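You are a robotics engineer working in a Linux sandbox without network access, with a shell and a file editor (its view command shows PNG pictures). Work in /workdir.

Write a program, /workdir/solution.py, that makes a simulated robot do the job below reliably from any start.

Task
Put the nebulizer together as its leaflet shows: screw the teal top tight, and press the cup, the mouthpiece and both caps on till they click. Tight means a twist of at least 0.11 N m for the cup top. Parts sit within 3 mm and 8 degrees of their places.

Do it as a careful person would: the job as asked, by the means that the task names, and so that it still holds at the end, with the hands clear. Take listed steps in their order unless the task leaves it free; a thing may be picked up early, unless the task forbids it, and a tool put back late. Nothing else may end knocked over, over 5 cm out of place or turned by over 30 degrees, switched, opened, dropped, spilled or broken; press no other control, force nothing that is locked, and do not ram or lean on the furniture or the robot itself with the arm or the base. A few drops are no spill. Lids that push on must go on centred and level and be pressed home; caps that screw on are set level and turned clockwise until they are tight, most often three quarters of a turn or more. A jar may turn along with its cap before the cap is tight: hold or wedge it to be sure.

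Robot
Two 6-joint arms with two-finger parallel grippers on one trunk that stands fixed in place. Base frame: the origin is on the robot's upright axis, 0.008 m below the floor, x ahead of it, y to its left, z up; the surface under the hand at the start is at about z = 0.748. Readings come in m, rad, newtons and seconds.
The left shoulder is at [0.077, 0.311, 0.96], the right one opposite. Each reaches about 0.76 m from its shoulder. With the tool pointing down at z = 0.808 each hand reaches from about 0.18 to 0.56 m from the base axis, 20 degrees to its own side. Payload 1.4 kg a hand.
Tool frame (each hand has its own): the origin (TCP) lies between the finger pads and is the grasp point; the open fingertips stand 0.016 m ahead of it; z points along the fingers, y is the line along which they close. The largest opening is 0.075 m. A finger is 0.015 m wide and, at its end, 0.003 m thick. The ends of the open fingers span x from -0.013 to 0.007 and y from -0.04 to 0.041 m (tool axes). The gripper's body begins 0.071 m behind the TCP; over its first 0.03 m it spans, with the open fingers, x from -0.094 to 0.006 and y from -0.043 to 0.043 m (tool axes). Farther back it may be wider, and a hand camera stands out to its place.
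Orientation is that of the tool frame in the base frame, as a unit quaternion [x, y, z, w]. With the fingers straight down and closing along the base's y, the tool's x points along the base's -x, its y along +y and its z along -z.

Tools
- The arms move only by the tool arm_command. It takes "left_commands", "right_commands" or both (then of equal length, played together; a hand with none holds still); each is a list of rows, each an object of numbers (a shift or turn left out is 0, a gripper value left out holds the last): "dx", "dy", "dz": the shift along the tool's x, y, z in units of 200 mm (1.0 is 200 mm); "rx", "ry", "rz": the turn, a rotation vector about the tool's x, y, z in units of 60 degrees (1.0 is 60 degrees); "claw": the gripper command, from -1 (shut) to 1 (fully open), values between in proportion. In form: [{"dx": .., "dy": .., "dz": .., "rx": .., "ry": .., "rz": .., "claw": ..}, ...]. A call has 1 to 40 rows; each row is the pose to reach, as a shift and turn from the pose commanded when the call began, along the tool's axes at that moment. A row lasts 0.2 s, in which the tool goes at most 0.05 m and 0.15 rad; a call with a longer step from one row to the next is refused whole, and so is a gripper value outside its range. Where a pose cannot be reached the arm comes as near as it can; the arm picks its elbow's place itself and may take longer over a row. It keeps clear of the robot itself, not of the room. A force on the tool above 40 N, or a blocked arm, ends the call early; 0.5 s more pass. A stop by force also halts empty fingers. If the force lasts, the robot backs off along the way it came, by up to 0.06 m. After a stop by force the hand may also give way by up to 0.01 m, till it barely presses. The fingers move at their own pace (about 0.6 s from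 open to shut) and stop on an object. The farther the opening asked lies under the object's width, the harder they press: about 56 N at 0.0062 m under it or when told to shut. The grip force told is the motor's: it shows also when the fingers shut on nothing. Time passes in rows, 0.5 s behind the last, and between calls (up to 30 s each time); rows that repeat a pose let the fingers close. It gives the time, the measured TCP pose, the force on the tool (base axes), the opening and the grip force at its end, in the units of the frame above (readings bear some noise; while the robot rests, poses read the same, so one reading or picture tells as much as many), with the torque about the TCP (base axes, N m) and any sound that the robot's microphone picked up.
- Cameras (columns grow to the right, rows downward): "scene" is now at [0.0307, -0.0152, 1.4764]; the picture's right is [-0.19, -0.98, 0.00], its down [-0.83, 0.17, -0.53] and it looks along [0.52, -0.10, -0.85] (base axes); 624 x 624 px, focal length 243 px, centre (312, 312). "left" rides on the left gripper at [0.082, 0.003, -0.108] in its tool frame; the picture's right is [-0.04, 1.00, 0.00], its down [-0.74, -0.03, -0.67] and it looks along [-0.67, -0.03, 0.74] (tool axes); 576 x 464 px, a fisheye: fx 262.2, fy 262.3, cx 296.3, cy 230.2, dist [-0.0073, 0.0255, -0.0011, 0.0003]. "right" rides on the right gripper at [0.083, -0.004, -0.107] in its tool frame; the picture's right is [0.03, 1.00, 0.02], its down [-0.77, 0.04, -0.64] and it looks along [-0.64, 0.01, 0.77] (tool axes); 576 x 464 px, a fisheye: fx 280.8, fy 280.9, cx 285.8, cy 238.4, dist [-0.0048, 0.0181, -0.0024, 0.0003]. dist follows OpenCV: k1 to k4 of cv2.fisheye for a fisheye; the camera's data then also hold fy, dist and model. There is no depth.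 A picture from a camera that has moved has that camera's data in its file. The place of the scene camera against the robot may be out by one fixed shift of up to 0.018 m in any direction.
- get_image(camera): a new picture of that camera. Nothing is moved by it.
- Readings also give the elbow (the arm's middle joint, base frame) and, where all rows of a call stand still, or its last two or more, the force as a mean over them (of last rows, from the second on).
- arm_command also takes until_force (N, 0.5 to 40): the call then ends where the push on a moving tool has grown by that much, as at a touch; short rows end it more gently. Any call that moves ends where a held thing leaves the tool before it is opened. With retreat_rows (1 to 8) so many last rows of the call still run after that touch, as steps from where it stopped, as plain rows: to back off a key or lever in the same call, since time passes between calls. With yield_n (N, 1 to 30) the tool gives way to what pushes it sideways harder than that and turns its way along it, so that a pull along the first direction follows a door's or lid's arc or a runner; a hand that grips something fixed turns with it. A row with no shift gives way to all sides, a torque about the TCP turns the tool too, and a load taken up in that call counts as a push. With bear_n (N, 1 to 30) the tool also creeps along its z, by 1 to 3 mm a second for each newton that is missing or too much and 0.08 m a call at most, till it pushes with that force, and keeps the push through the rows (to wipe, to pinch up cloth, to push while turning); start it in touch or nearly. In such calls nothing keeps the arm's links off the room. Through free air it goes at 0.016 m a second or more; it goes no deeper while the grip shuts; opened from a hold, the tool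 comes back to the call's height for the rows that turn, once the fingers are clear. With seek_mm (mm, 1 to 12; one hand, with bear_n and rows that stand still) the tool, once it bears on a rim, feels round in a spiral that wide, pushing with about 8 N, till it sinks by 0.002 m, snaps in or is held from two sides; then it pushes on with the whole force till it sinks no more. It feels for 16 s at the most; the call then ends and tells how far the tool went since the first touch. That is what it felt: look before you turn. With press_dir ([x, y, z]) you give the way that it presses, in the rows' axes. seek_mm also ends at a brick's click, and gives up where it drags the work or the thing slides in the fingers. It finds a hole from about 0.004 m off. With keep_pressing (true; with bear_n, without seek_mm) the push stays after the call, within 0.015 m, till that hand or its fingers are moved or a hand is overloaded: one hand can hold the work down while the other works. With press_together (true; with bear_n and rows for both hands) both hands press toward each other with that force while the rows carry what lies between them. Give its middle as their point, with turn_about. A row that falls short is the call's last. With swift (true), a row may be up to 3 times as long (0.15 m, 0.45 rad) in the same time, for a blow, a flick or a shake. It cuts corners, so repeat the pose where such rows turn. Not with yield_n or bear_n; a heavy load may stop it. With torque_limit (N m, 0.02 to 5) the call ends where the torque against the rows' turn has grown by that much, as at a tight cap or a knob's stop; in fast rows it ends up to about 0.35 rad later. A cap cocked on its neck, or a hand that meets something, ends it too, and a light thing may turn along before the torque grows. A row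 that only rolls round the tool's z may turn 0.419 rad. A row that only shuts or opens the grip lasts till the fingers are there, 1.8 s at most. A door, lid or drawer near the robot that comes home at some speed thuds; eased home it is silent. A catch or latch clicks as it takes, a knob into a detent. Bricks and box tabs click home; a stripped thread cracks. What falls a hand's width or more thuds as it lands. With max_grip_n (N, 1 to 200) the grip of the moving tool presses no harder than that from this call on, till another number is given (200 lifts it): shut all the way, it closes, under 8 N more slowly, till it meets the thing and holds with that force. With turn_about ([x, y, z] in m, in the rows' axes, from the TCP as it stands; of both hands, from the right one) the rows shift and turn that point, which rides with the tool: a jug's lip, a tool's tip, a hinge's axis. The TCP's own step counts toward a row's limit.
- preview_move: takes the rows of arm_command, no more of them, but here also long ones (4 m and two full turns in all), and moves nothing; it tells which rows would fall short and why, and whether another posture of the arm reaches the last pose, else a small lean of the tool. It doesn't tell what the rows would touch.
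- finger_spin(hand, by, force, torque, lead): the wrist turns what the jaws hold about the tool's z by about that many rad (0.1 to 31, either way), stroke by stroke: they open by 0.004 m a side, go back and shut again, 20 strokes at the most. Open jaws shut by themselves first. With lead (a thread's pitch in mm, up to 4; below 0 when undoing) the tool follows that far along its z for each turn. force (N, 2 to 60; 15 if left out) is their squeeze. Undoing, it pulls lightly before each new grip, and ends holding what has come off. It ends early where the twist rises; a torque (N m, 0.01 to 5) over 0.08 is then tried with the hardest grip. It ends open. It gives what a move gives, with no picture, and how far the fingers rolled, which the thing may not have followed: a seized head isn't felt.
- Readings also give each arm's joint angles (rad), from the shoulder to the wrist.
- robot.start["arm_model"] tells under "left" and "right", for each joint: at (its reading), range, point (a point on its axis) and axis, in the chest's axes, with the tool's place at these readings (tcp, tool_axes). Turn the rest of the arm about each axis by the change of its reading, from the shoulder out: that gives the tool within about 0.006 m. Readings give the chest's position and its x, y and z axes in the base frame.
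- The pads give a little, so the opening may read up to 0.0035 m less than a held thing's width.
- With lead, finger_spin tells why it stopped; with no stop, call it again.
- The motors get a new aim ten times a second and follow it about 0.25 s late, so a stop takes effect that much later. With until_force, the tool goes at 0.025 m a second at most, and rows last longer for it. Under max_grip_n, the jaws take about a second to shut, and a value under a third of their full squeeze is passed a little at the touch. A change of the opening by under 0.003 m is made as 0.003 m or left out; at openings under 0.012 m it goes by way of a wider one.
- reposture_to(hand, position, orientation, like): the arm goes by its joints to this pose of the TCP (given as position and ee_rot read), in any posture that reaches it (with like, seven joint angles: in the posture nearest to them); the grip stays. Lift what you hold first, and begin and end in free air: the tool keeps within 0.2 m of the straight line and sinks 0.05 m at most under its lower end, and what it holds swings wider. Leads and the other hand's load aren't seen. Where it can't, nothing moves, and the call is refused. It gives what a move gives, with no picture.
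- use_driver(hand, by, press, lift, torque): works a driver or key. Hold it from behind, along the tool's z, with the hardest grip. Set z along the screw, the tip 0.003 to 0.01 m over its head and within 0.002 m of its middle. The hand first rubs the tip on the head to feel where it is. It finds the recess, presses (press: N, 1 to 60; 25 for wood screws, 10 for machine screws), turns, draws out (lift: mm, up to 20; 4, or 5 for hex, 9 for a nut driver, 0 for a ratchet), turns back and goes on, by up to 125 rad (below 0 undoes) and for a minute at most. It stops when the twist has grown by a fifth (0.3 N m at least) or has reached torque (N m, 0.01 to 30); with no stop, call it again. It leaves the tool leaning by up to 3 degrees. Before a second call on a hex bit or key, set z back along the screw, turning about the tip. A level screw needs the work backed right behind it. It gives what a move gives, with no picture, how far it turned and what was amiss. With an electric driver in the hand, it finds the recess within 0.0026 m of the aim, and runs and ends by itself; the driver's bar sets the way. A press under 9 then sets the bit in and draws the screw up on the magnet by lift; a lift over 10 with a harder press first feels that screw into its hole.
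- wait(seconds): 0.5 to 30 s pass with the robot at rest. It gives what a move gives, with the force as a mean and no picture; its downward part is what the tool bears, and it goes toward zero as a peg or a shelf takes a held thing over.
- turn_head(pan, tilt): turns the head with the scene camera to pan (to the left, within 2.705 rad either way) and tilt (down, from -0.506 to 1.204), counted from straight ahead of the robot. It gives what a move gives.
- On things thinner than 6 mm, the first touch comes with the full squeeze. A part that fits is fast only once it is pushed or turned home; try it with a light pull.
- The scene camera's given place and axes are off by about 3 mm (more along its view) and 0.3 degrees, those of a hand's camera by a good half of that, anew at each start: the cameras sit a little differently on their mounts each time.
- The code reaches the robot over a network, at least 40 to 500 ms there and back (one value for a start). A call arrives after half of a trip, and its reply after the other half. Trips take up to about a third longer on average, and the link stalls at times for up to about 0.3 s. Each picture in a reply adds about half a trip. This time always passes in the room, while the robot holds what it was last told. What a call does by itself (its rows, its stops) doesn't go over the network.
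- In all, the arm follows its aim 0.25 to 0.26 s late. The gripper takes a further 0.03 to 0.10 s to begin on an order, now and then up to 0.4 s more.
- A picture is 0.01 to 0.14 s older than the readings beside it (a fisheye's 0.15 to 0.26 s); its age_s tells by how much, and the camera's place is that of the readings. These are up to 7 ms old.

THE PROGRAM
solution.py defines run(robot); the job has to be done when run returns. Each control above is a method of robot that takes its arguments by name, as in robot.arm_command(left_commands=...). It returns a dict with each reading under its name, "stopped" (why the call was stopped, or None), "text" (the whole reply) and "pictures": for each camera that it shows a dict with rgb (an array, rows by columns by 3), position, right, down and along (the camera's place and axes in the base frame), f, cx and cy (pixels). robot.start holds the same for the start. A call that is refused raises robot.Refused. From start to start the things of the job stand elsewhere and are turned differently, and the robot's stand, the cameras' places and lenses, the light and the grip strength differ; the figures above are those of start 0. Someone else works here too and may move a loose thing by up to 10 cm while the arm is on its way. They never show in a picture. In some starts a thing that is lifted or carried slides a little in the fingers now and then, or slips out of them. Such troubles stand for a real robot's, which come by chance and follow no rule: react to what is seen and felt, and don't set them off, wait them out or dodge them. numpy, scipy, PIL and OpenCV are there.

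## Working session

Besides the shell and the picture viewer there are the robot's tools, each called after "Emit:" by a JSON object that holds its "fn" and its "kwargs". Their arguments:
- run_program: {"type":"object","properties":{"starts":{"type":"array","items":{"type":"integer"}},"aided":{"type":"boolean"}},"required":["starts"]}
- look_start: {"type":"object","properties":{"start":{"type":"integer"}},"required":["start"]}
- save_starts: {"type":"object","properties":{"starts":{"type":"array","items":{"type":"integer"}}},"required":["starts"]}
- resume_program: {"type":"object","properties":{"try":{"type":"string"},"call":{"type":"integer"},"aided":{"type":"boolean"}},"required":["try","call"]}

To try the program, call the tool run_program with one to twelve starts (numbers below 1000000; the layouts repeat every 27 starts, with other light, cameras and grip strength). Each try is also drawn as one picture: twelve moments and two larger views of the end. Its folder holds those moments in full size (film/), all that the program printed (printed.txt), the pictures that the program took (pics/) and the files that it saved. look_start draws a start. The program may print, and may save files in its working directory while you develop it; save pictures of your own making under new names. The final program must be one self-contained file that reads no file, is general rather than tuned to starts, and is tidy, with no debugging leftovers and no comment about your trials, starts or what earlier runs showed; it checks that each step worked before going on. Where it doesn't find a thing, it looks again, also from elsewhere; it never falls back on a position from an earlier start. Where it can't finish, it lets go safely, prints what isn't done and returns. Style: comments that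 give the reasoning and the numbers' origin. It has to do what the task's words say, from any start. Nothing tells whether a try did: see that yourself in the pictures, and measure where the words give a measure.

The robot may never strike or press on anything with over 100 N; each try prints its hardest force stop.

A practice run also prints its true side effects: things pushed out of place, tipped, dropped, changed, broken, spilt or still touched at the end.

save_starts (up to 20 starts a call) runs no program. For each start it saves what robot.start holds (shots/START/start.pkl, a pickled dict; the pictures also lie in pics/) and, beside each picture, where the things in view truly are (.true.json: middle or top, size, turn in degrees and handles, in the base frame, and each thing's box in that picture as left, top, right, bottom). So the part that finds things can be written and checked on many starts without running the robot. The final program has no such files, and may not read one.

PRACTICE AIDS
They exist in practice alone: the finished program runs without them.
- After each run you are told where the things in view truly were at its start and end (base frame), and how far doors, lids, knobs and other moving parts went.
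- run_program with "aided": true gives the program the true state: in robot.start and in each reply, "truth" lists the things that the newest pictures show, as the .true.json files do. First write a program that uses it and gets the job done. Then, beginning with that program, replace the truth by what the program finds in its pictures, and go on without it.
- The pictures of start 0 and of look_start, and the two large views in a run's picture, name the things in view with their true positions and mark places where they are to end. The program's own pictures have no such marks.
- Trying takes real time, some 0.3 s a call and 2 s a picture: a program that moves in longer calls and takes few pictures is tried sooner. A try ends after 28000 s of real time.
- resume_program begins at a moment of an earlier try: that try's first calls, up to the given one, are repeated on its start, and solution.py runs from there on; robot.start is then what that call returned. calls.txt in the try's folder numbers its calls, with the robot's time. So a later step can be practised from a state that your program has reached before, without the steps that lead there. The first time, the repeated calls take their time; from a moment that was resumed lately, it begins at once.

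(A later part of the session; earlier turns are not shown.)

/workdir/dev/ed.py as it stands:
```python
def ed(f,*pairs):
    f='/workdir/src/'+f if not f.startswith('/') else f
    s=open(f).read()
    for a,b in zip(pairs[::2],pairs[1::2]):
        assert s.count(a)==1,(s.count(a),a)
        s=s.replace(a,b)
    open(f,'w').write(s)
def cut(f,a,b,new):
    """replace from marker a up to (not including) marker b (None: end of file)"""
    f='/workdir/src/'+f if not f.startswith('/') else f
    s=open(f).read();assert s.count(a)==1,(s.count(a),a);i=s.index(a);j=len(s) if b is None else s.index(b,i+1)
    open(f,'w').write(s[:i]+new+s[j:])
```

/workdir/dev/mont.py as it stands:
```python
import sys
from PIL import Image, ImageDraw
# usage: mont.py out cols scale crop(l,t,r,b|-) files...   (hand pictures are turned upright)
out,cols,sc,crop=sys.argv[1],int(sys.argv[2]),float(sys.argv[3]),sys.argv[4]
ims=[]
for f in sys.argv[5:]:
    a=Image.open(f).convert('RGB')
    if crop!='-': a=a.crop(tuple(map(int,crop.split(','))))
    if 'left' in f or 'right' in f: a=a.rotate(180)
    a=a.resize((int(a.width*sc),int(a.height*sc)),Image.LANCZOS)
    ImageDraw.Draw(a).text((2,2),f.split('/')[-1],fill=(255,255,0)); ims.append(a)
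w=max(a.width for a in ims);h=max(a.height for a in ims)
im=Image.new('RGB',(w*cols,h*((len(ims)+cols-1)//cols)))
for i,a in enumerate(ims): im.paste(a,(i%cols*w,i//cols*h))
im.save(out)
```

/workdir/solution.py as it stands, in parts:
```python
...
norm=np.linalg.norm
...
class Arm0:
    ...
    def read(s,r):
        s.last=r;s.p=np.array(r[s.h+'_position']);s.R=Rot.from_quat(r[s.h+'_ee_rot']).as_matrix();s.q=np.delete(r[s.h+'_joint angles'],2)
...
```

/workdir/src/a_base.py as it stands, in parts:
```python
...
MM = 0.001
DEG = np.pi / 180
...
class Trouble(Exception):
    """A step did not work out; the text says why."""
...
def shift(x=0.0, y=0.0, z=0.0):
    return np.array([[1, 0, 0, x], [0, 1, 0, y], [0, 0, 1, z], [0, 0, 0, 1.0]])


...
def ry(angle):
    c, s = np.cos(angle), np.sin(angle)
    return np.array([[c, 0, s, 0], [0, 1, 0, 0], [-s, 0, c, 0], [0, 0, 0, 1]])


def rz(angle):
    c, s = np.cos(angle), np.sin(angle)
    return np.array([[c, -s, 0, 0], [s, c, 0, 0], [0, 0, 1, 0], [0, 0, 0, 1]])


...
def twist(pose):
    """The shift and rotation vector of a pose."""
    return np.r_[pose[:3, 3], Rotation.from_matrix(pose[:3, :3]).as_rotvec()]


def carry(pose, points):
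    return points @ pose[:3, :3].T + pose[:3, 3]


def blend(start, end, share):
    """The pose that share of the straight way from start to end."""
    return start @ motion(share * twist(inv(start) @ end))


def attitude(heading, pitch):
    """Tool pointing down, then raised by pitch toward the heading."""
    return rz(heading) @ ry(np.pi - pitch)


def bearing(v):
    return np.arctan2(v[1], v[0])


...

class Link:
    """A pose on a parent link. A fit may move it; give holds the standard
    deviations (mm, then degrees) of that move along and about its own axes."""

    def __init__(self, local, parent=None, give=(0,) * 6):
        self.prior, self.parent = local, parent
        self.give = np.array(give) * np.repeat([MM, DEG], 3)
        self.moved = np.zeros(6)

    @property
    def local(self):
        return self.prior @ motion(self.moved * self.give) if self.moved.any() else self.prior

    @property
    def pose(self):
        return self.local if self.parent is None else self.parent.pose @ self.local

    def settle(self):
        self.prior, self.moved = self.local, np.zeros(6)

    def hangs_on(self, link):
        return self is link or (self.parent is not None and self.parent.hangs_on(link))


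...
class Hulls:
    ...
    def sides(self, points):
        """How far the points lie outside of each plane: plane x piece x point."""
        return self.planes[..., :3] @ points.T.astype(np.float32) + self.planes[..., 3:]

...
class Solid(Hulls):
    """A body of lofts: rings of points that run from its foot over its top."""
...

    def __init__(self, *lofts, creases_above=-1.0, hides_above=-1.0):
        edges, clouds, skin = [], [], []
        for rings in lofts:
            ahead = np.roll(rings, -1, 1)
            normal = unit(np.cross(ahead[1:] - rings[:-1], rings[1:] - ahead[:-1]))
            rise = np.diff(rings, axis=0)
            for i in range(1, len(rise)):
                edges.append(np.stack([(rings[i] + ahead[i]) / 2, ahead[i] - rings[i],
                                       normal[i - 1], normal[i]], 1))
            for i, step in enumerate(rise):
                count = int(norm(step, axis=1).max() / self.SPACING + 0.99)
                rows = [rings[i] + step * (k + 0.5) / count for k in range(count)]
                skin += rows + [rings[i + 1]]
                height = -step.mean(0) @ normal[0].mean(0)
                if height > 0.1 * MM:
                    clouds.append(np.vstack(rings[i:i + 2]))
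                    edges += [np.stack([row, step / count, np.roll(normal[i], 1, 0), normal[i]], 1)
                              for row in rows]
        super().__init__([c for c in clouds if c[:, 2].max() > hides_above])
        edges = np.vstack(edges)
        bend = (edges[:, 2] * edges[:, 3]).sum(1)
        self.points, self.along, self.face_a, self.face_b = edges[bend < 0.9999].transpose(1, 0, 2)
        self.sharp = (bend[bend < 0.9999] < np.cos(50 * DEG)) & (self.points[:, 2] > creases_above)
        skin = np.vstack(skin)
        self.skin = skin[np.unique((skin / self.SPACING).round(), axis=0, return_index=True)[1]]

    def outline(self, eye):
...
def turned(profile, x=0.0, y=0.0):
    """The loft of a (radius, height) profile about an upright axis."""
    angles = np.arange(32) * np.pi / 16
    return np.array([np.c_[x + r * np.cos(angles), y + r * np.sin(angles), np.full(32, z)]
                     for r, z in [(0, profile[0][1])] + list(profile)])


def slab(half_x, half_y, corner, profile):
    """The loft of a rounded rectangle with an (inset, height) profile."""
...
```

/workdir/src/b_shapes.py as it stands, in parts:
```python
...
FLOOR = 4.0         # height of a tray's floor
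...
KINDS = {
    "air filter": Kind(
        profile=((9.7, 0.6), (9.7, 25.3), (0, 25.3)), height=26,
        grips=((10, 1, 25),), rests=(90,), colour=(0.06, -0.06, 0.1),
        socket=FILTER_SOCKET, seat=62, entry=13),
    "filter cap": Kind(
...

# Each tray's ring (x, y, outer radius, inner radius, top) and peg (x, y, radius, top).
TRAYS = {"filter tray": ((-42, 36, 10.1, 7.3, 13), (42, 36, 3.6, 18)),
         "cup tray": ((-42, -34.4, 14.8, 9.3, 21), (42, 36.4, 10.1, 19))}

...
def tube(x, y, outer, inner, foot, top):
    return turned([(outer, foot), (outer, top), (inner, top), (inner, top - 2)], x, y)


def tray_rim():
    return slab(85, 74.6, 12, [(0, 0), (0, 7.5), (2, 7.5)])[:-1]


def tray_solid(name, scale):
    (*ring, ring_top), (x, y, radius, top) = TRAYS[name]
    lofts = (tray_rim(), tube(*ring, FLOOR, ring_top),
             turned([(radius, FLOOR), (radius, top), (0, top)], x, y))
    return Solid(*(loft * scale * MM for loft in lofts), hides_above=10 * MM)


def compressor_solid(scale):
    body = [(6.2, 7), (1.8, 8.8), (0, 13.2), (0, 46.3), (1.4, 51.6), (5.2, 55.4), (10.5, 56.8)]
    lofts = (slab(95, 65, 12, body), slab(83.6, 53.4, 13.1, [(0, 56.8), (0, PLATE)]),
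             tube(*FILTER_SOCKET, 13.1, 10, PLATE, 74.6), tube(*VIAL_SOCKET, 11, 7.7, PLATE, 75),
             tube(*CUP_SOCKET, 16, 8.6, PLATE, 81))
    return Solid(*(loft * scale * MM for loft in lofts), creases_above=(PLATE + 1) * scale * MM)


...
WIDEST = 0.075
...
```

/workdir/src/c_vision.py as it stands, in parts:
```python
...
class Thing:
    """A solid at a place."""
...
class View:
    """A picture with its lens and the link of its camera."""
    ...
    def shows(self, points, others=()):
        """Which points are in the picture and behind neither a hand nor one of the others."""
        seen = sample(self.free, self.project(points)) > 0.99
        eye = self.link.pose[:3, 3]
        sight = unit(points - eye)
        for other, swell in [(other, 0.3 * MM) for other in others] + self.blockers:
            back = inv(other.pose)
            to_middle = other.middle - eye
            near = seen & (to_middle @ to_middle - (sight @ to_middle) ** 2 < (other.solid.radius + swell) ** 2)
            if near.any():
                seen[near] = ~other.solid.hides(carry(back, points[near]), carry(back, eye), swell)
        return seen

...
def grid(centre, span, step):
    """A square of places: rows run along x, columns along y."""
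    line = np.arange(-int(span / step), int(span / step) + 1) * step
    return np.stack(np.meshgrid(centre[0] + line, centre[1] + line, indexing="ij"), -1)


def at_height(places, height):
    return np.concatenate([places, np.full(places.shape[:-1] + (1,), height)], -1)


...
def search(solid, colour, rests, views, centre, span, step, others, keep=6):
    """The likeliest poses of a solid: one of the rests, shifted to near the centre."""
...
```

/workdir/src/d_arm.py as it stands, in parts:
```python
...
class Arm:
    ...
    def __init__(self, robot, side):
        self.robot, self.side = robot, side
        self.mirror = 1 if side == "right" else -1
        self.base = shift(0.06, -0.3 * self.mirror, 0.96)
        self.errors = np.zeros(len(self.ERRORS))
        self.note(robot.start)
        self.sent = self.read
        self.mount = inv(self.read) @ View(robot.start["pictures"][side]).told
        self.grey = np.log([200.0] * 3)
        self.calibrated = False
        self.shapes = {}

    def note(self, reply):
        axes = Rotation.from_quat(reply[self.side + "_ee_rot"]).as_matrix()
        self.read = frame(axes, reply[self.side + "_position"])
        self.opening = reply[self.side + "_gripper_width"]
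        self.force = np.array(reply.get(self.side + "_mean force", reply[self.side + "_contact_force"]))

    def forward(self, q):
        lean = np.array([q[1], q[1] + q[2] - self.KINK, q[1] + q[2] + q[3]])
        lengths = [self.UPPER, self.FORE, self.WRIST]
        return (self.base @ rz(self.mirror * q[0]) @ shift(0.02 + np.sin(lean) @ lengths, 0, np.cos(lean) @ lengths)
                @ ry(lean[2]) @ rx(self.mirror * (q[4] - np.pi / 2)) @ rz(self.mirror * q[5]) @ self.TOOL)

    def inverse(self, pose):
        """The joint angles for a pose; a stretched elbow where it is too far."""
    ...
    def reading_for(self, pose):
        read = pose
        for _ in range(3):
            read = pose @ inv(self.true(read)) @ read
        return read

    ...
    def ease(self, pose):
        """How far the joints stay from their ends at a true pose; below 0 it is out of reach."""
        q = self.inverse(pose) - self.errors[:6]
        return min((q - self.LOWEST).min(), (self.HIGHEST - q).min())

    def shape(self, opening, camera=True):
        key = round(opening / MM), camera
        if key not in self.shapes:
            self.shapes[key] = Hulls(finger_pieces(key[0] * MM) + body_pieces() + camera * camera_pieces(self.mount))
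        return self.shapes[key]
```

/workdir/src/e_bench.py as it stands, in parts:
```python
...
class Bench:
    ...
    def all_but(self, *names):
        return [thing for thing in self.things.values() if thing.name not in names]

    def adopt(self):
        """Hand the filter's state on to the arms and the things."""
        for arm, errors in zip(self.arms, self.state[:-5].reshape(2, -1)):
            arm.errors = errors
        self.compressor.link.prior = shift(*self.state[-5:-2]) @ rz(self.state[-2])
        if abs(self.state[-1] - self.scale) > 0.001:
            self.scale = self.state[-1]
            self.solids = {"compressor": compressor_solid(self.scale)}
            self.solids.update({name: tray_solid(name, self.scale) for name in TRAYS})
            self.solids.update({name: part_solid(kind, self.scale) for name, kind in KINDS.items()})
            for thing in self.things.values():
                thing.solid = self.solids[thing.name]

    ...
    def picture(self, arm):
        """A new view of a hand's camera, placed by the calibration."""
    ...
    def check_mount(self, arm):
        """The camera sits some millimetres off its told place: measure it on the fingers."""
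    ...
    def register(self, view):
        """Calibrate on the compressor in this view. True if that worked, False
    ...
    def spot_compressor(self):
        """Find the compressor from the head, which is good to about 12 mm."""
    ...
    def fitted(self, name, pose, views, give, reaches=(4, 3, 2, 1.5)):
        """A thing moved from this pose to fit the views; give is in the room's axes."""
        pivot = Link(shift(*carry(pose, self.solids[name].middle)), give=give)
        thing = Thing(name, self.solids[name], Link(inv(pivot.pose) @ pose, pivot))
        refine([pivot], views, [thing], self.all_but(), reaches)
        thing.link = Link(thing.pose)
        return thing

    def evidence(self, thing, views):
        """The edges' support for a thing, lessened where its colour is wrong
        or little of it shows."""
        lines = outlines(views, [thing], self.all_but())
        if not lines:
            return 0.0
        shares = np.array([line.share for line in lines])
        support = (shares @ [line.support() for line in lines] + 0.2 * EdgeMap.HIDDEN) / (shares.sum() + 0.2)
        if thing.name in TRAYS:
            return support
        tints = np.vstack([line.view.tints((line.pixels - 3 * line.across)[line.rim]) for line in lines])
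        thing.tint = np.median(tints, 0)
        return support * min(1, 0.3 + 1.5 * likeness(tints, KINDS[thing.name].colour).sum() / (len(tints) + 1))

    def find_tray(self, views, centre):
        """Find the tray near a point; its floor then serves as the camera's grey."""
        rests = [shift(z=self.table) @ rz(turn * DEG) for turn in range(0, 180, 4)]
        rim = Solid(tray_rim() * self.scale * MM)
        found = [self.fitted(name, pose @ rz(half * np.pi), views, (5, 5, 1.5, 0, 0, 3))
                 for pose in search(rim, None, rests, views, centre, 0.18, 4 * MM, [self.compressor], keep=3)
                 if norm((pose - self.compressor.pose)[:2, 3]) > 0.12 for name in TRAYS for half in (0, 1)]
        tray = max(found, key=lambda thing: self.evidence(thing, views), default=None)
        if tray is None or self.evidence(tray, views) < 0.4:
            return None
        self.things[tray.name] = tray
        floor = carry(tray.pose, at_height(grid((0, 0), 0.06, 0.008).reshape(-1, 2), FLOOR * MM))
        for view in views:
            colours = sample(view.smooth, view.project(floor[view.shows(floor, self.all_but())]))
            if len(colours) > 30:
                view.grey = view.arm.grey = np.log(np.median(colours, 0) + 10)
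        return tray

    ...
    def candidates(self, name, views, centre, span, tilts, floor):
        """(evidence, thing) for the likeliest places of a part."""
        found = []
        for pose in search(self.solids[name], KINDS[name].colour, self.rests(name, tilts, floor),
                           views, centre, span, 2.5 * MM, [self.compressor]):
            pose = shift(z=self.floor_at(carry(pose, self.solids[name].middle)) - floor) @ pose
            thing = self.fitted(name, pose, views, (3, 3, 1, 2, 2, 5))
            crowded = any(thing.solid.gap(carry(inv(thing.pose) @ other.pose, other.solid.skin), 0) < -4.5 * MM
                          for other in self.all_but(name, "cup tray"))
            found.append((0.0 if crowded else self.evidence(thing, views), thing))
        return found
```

View /tmp/a.png

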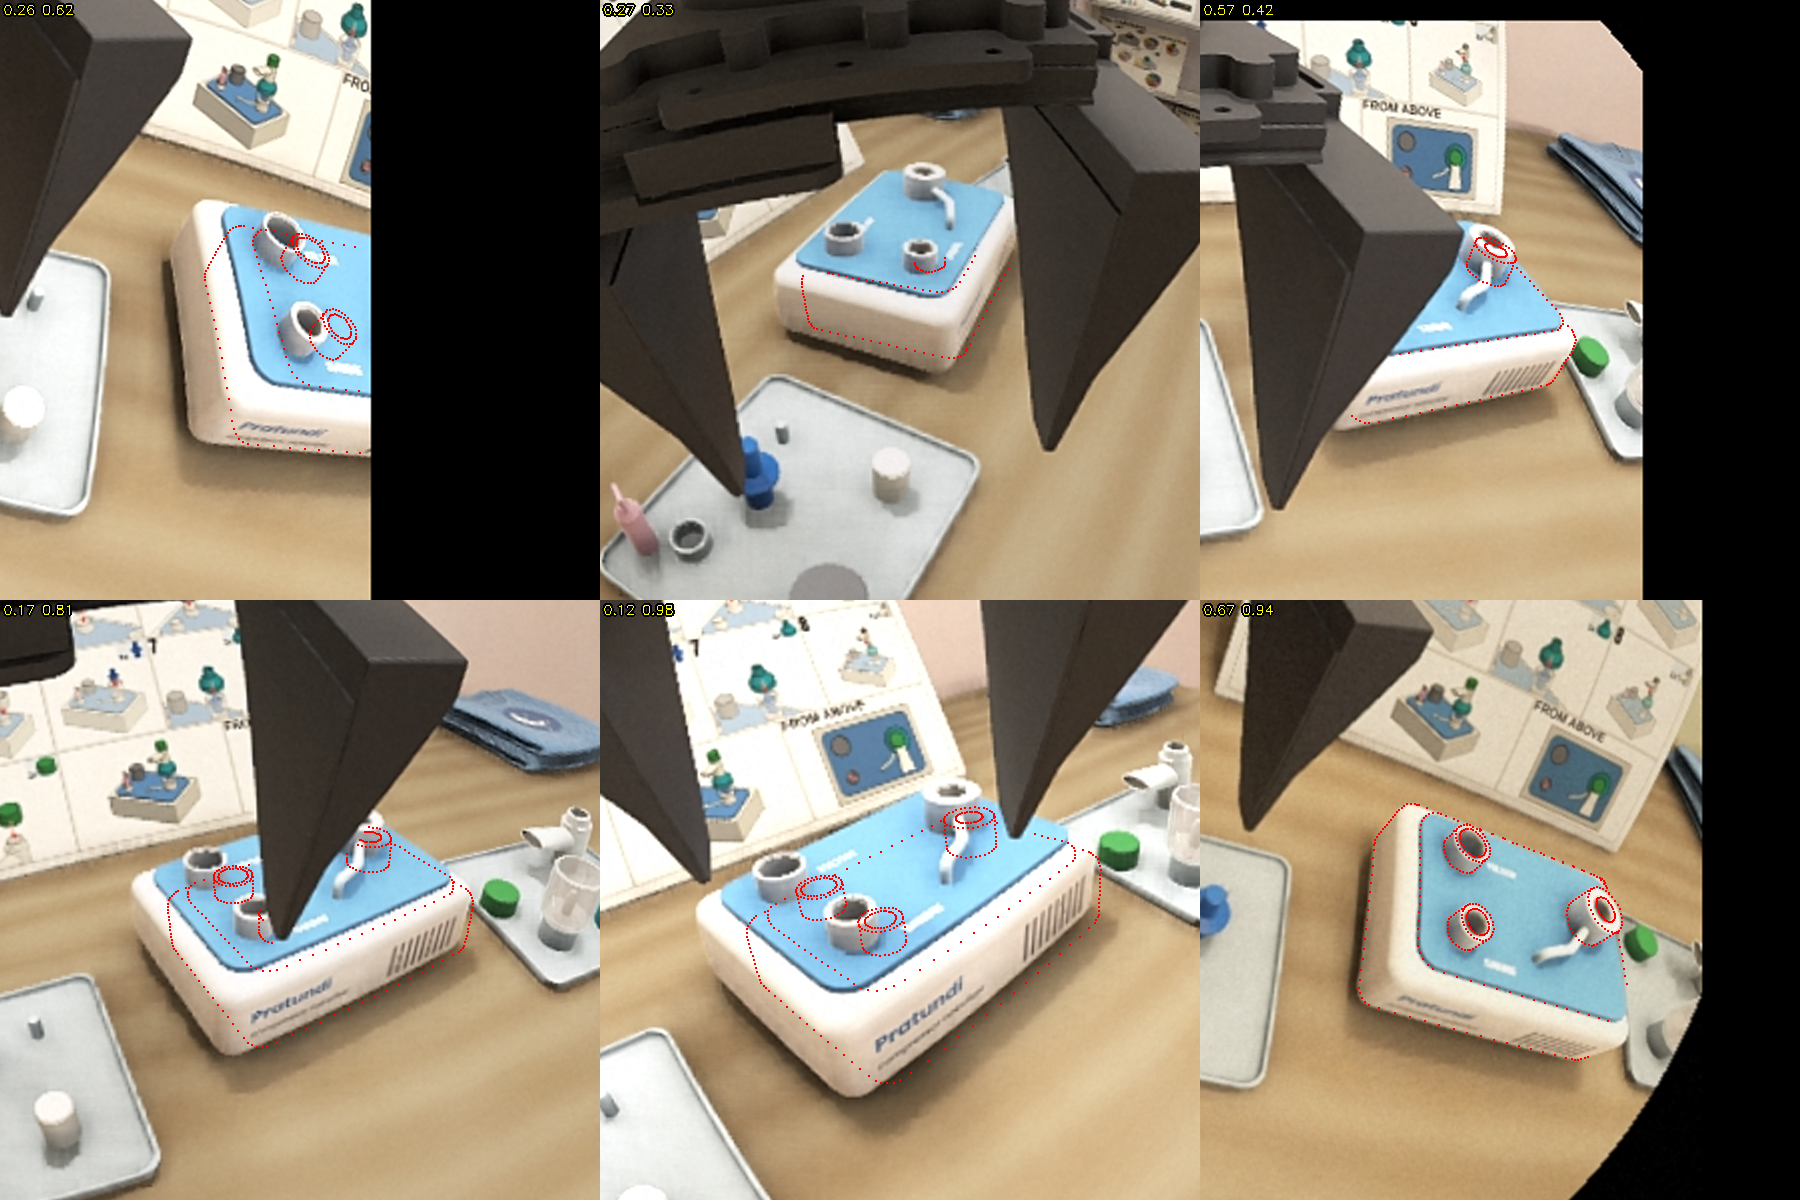

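```bash
cd /workdir/dev; python - <<'E'
from ed import *
ed('d_arm.py','''        self.mount = inv(self.read) @ View(robot.start["pictures"][side]).told
''','''        self.lens = View(robot.start["pictures"][side])
        self.mount = inv(self.read) @ self.lens.told
        self.held = None        # a Thing whose link is its pose in the tool's axes
        self.heard = ""
''')
s=open('../src/d_arm.py').read()
s+='''
    def skin(self, pose, opening):
        """Points about a centimetre apart all over the hand, as an obstacle."""
        shares = np.linspace(0, 1, 9)[:, None, None, None]
        points = np.vstack([(shares * piece + (1 - shares) * piece[:, None]).reshape(-1, 3)
                            for piece in self.shape(opening).pieces])
        return carry(pose, thinned(points, 0.01))

    def play(self, commands, opening=None, pace=1.0, **options):
        """Send commands in the readings' terms, in rows of at most 40 mm and
        0.12 rad times the pace. Returns False if the robot cut the call short."""
        steps = []
        for start, end in zip([self.sent] + commands, commands):
            move = twist(inv(start) @ end)
            count = 1 + int(max(norm(move[:3]) / 0.04, norm(move[3:]) / 0.12) / pace)
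            steps += [blend(start, end, (k + 1) / count) for k in range(count)]
        claw = {} if opening is None else {"claw": float(np.clip(2 * opening / WIDEST - 1, -1, 1))}
        for first in range(0, len(steps), 40):
            rows = [dict(zip(("dx", "dy", "dz", "rx", "ry", "rz"),
                             map(float, twist(inv(self.sent) @ step) / np.repeat([0.2, 60 * DEG], 3))), **claw)
                    for step in steps[first:first + 40]]
            reply = self.robot.arm_command(**{self.side + "_commands": rows}, **options)
            self.sent = steps[first:first + 40][-1]
            self.note(reply)
            self.heard += reply["text"]
            if reply["stopped"] or "as far as the arm can" in reply["text"]:
                self.sent = self.read
                return False
        return True

    def reposture(self, read):
        """An absolute move, which also brings the commanded pose into step."""
        quaternion = Rotation.from_matrix(read[:3, :3]).as_quat()
        self.note(self.robot.reposture_to(hand=self.side, position=read[:3, 3].tolist(), orientation=quaternion.tolist()))
        self.sent = read

    def nudge(self, goal, **options):
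        """Move the command by what the tool lacks to a true pose, keeping its lag."""
        return self.play([self.reading_for(goal) @ inv(self.read) @ self.sent], **options)

    def settle(self, goal, across=0.6 * MM, upright=1.5 * MM, tries=6):
        """Friction leaves the tool short of a command, so nudge until it is there."""
        for _ in range(tries):
            miss = (goal - self.pose)[:3, 3]
            if norm(miss[:2]) < across and abs(miss[2]) < upright and norm(twist(inv(goal) @ self.pose)[3:]) < 1.2 * DEG:
                return True
            if not self.nudge(goal, pace=0.4):
                break
        return False
'''
open('../src/d_arm.py','w').write(s)
ed('a_base.py',"""        skin = np.vstack(skin)
        self.skin = skin[np.unique((skin / self.SPACING).round(), axis=0, return_index=True)[1]]
""","        self.skin = thinned(np.vstack(skin), self.SPACING)\n","class Link:",'''def thinned(points, spacing):
    return points[np.unique((points / spacing).round(), axis=0, return_index=True)[1]]


class Link:''',", hides_above=-1.0","","[c for c in clouds if c[:, 2].max() > hides_above]","clouds")
cut('b_shapes.py','def tray_rim','def compressor_solid','''def tray_solid(scale):
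    return Solid(slab(85, 74.6, 12, [(0, 0), (0, 7.5), (2, 7.5)])[:-1] * scale * MM)


def stands_solid(name, scale):
    (*ring, ring_top), (x, y, radius, top) = STANDS[name]
    lofts = tube(*ring, FLOOR, ring_top), turned([(radius, FLOOR), (radius, top), (0, top)], x, y)
    return Solid(*(loft * scale * MM for loft in lofts))


''')
ed('b_shapes.py','TRAYS = {"filter tray": (','STANDS = {"small stands": (','         "cup tray": (','          "large stands": (')
ed('c_vision.py',"[(other, 0.3 * MM) for other in others]","[(other, 0.3 * MM) for other in others if other.name not in TRAYS]")
ed('b_shapes.py',"# Each tray's ring",'TRAYS = ("left tray", "right tray")\n# A tray\'s ring')
ed('e_bench.py',"""{name: tray_solid(name, self.scale) for name in TRAYS})
""","""dict.fromkeys(TRAYS, tray_solid(self.scale)))
            self.solids.update({name: stands_solid(name, self.scale) for name in STANDS})
""","        if thing.name in TRAYS:\n","        if thing.name not in KINDS:\n",'self.all_but(name, "cup tray")','self.all_but(name, *TRAYS, *STANDS)')
cut('e_bench.py','    def find_tray','        tray = max(found','''    def find_tray(self, name, views, centre):
        """Find the tray near a point; its floor then serves as the camera's grey."""
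        rests = [shift(z=self.table) @ rz(turn * DEG) for turn in range(0, 180, 4)]
        found = [self.fitted(name, pose, views, (5, 5, 1.5, 0, 0, 3))
                 for pose in search(self.solids[name], None, rests, views, centre, 0.18, 4 * MM, [self.compressor], keep=4)
                 if norm((pose - self.compressor.pose)[:2, 3]) > 0.12]
''')
E
cat > ../src/f_moves.py <<'E'


# ------------------------------------------------------------- getting about

ROOM = 0.018        # kept around a travelling hand, which trails its command by up to 10 mm


class Mover(Bench):
    """Moves the hands among the things, and to where their cameras see."""

    def obstacles(self, *but):
        return np.vstack([carry(thing.pose, thing.solid.skin) for thing in self.all_but(*but)])

    def clearance(self, arm, pose, opening, cloud, held=None, most=ROOM):
        """The room around a hand and what it holds, counted up to most."""
        gap = most
        for solid, place in [(arm.shape(opening), pose)] + ([(held.solid, pose @ held.pose)] if held else []):
            x, _, z = carry(place, solid.corners).T
            # The shelf that carries the arms ends at x = 0.16, its top at z = 0.9.
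            gap = min(solid.gap(carry(inv(place), cloud), gap), z.min() - self.table, np.maximum(x - 0.16, z - 0.9).min())
        return gap

    def route(self, arm, goal, opening):
        """The lowest way to a pose that keeps its room: up, across and down."""
        other, start = self.other(arm), arm.pose
        cloud = np.vstack([self.obstacles(), other.skin(other.pose, other.opening)])

        def room(pose):
            return min(self.clearance(arm, pose, width, cloud, arm.held) for width in {opening, arm.opening})

        ends = [(end[:3, 3], room(end)) for end in (start, goal)]
        best = (np.inf, None)
        for top in min(start[2, 3], goal[2, 3]) + np.arange(0, 0.33, 0.025):
            corners = [start] + [shift(z=top - end[2, 3]) @ end for end in (start, goal) if top > end[2, 3]] + [goal]
            joints = [np.clip(arm.inverse(pose), arm.LOWEST + arm.errors[:6], arm.HIGHEST + arm.errors[:6]) for pose in corners]
            way = [arm.forward(q) for a, b in zip(joints, joints[1:])
                   for q in np.linspace(a, b, 2 + int(abs((b - a) * [1, 1, 0.7, 0.6, 0.6, 0.4]).max() / 0.025))[1:]]
            # Near its ends a way cannot have more room than they do.
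            lack = max(min(ROOM, *(gap - 2 * MM + 0.25 * norm(pose[:2, 3] - at[:2]) for at, gap in ends)) - room(pose)
                       for pose in way)
            best = min(best, (lack, way), key=lambda pair: pair[0])
            if lack < 0.5 * MM:
                break
        if best[0] > 10 * MM:
            raise Trouble(f"the {arm.side} hand has no free way")
        return best[1][::-2][::-1]

    def travel(self, arm, goal, opening=None):
        way = self.route(arm, goal, arm.opening if opening is None else opening)
        if not arm.play([arm.reading_for(pose) for pose in way + way[-1:]], opening):
            if norm((arm.pose - goal)[:3, 3]) > 0.02:
                raise Trouble(f"the {arm.side} hand was stopped on its way")

    def viewpoint(self, arm, points, heading, slope, distance, beside=None):
        """A tool pose from which the camera sees the points, as nearly as can be
        along this heading, down this slope and from this far. beside is the pose
        that the other hand will have."""
        other, lens, middle = self.other(arm), arm.lens, points.mean(0)
        beside = other.pose if beside is None else beside
        things = self.obstacles()
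        hands = np.vstack([other.skin(pose, WIDEST) for pose in (beside, other.pose)])
        options = sorted(itertools.product(range(-60, 61, 15), (0, -10, 10, 20, -20), (1, 1.15, 1.3, 1.5, 1.8),
                                           (27, 18, 35), (0, -15, 15, -30, 30)), key=self.detour)
        best = (np.inf, None)
        for option in options:
            if self.detour(option) > best[0]:
                break
            swing, steeper, farther, below, aside = option
            along = attitude(heading + swing * DEG, np.pi / 2 - slope - steeper * DEG)
            # The camera looks 42 degrees higher than the fingers point.
            pose = rz(aside * DEG) @ along @ ry((42 - below) * DEG)
            pose[:3, 3] = middle - distance * farther * along[:3, 2] - pose[:3, :3] @ arm.mount[:3, 3]
            if arm.ease(pose) < 0.15:
                continue
            lens.link = Link(pose @ arm.mount)
            lens.blockers = [(Thing(arm.side, arm.shape(WIDEST, camera=False), Link(pose)), 3 * MM)]
            cost = self.detour(option) + 6 * (1 - lens.shows(points).mean())
            if (cost < best[0] and self.clearance(arm, pose, WIDEST, things, most=0.04) > 0.035
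                    and self.clearance(arm, pose, WIDEST, hands, most=0.04) > 0.035):
                best = (cost, pose)
        if best[1] is None:
            raise Trouble(f"the {arm.side} camera cannot get a view")
        return best[1]

    @staticmethod
    def detour(option):
        swing, steeper, farther, below, aside = option
        return abs(swing) / 40 + abs(steeper) / 30 + 2 * (farther - 1) + abs(below - 27) / 60 + abs(aside) / 100

    def look(self, arm):
        view = self.picture(arm)
        view.registered = self.register(view)
        return view

    def look_at(self, arm, points, heading, slope, distance):
        self.travel(arm, self.viewpoint(arm, points, heading, slope, distance), WIDEST)
        return self.look(arm)

    def facing(self, arm, point):
        return bearing(point[:2] - arm.base[:2, 3])

    def parking(self, arm):
        return shift(0.26, -0.42 * arm.mirror, 0.98) @ attitude(0, 0)

    def calibrate(self, arm):
        """Look at the compressor in differing postures."""
        for swing, slope, distance in ((0, 40, 0.33), (-35, 35, 0.26), (35, 45, 0.26), (0, 25, 0.33)):
            points = carry(self.compressor.pose, self.compressor.solid.skin[::40])
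            self.look_at(arm, points, self.facing(arm, points.mean(0)) + swing * DEG, slope * DEG, distance)

    def overview(self, arm, centre, radius, swings):
        """Views of a patch of the table from several sides."""
        points = at_height(grid(centre, radius, radius / 3).reshape(-1, 2), self.table + 0.02)
        return [self.look_at(arm, points, self.facing(arm, centre) + swing * DEG, 55 * DEG, 0.17 + 1.2 * radius)
                for swing in swings]
E
cat > tail.py <<'E'


# ---- development only
import pickle as _pk, time as _tm, traceback as _tb
class _Log:
    def __init__(s,r): s.r=r;s.start=r.start;s.Refused=r.Refused;s.log=[('start',{},r.start)];s.truth={t['name']:t for t in r.start.get('truth',[])}
    def __getattr__(s,n):
        def f(**k):
            try: r=getattr(s.r,n)(**k)
            except s.r.Refused as e: s.log.append((n,k,{'refused':str(e)}));print('REFUSED',n,e);raise
            s.log.append((n,k,r));s.truth.update({t['name']:t for t in r.get('truth',[])})
            ex=[l for l in r['text'].split('\n') if l and not l.startswith(('left_','right_','chest','head','t:')) and 'joints allow' not in l]
            if n!='get_image' and (ex or r['stopped']): print(f'   !{len(s.log)-1}',r['stopped'],ex)
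            return r
        return f
_run=run
def run(robot):
    global LOG
    np.set_printoptions(precision=2,suppress=True,linewidth=200);LOG=_Log(robot);t=_tm.process_time()
    try: _run(LOG)
    except Exception: print(_tb.format_exc())
    finally:
        _pk.dump(LOG.log,open('log.pkl','wb'));print('END calls',len(LOG.log),'pics',sum(l[0]=='get_image' for l in LOG.log),'cpu',round(_tm.process_time()-t));print(' '*2500)
def dbg(*a): print(f'[{len(LOG.log)-1}]',*[round(x,2) if isinstance(x,float) else x for x in a])
E
cat > e5.py <<'E'
def run(robot):
    B=Mover(robot)
    for a in B.arms: a.reposture(B.parking(a))
    robot.turn_head(pan=0.0,tilt=0.9);dbg('spot',B.spot_compressor())
    for a in B.arms:
        B.check_mount(a);B.calibrate(a)
        c=B.state[-5:-3]+[-.04,-.24*a.mirror];V=B.overview(a,c,.12,(0,));t=B.find_tray(a.side+' tray',V,c);dbg(a.side,t and t.pose[:3,3])
        V+=B.overview(a,t.pose[:2,3] if t else c,.08,(-40,0,40));dbg([v.registered for v in V])
        B.travel(a,B.parking(a))
E
cat > mk.sh <<'E'
#!/bin/bash
# build a development solution.py: sources + optional experiment + logging tail
cd /workdir; cat src/[a-z]_*.py ${1:+dev/$1} dev/tail.py > solution.py; python -c "import ast;ast.parse(open('solution.py').read())"; wc -l solution.py
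E
chmod +x mk.sh; ./mk.sh e5.py
```

```text
1182 solution.py
```

Emit:
{"fn": "run_program", "kwargs": {"starts": [1], "aided": true}}

```text
start 1: the program ran to its end; ended at 66 s after 40 calls; force stops 0; side effects: none; picture: runs/009_start1/film.png
truly, at the start (base frame, m): nebulizer compressor middle [0.548, -0.08, 0.784], turned -112.0 degrees; air filter middle [0.527, 0.138, 0.761], turned -22.0 degrees; saline vial middle [0.592, 0.157, 0.773], turned -138.0 degrees; mist baffle middle [0.587, 0.093, 0.771], turned 171.0 degrees; filter cap middle [0.524, 0.206, 0.764], turned 100.0 degrees; medicine cup middle [0.434, -0.25, 0.768], turned 108.0 degrees; cup top middle [0.423, -0.409, 0.765], turned 31.0 degrees; mouthpiece middle [0.492, -0.294, 0.773], turned 152.0 degrees; valve cap middle [0.516, -0.213, 0.757], turned 74.0 degrees; nebulizer cup tray middle [0.47, -0.26, 0.755], turned -118.0 degrees
truly, at the end (base frame, m): nebulizer compressor middle [0.548, -0.08, 0.784], turned -112.0 degrees; air filter middle [0.527, 0.138, 0.761], turned -22.0 degrees; saline vial middle [0.592, 0.157, 0.773], turned -138.0 degrees; mist baffle middle [0.587, 0.093, 0.771], turned 171.0 degrees; filter cap middle [0.524, 0.206, 0.764], turned 100.0 degrees; medicine cup middle [0.434, -0.25, 0.768], turned 108.0 degrees; cup top middle [0.423, -0.409, 0.765], turned 31.0 degrees; mouthpiece middle [0.492, -0.294, 0.773], turned 152.0 degrees; valve cap middle [0.516, -0.213, 0.757], turned 74.0 degrees; nebulizer cup tray middle [0.47, -0.26, 0.755], turned -118.0 degrees
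```

```bash
cd /workdir; head -c 1500 runs/009_start1/printed.txt | sed 's/  *$//'; cd dev; python mont.py /tmp/m.png 6 0.55 - $(ls ../runs/009_start1/pics/*t.png | grep -v 000_)
```

```text
[4] spot 0.62
[15] left [0.57 0.16 0.74]
[21] [True, True, True, True]
[33] right [ 0.46 -0.27  0.75]
[39] [True, True, True, True]
END calls 41 pics 19 cpu 6
```

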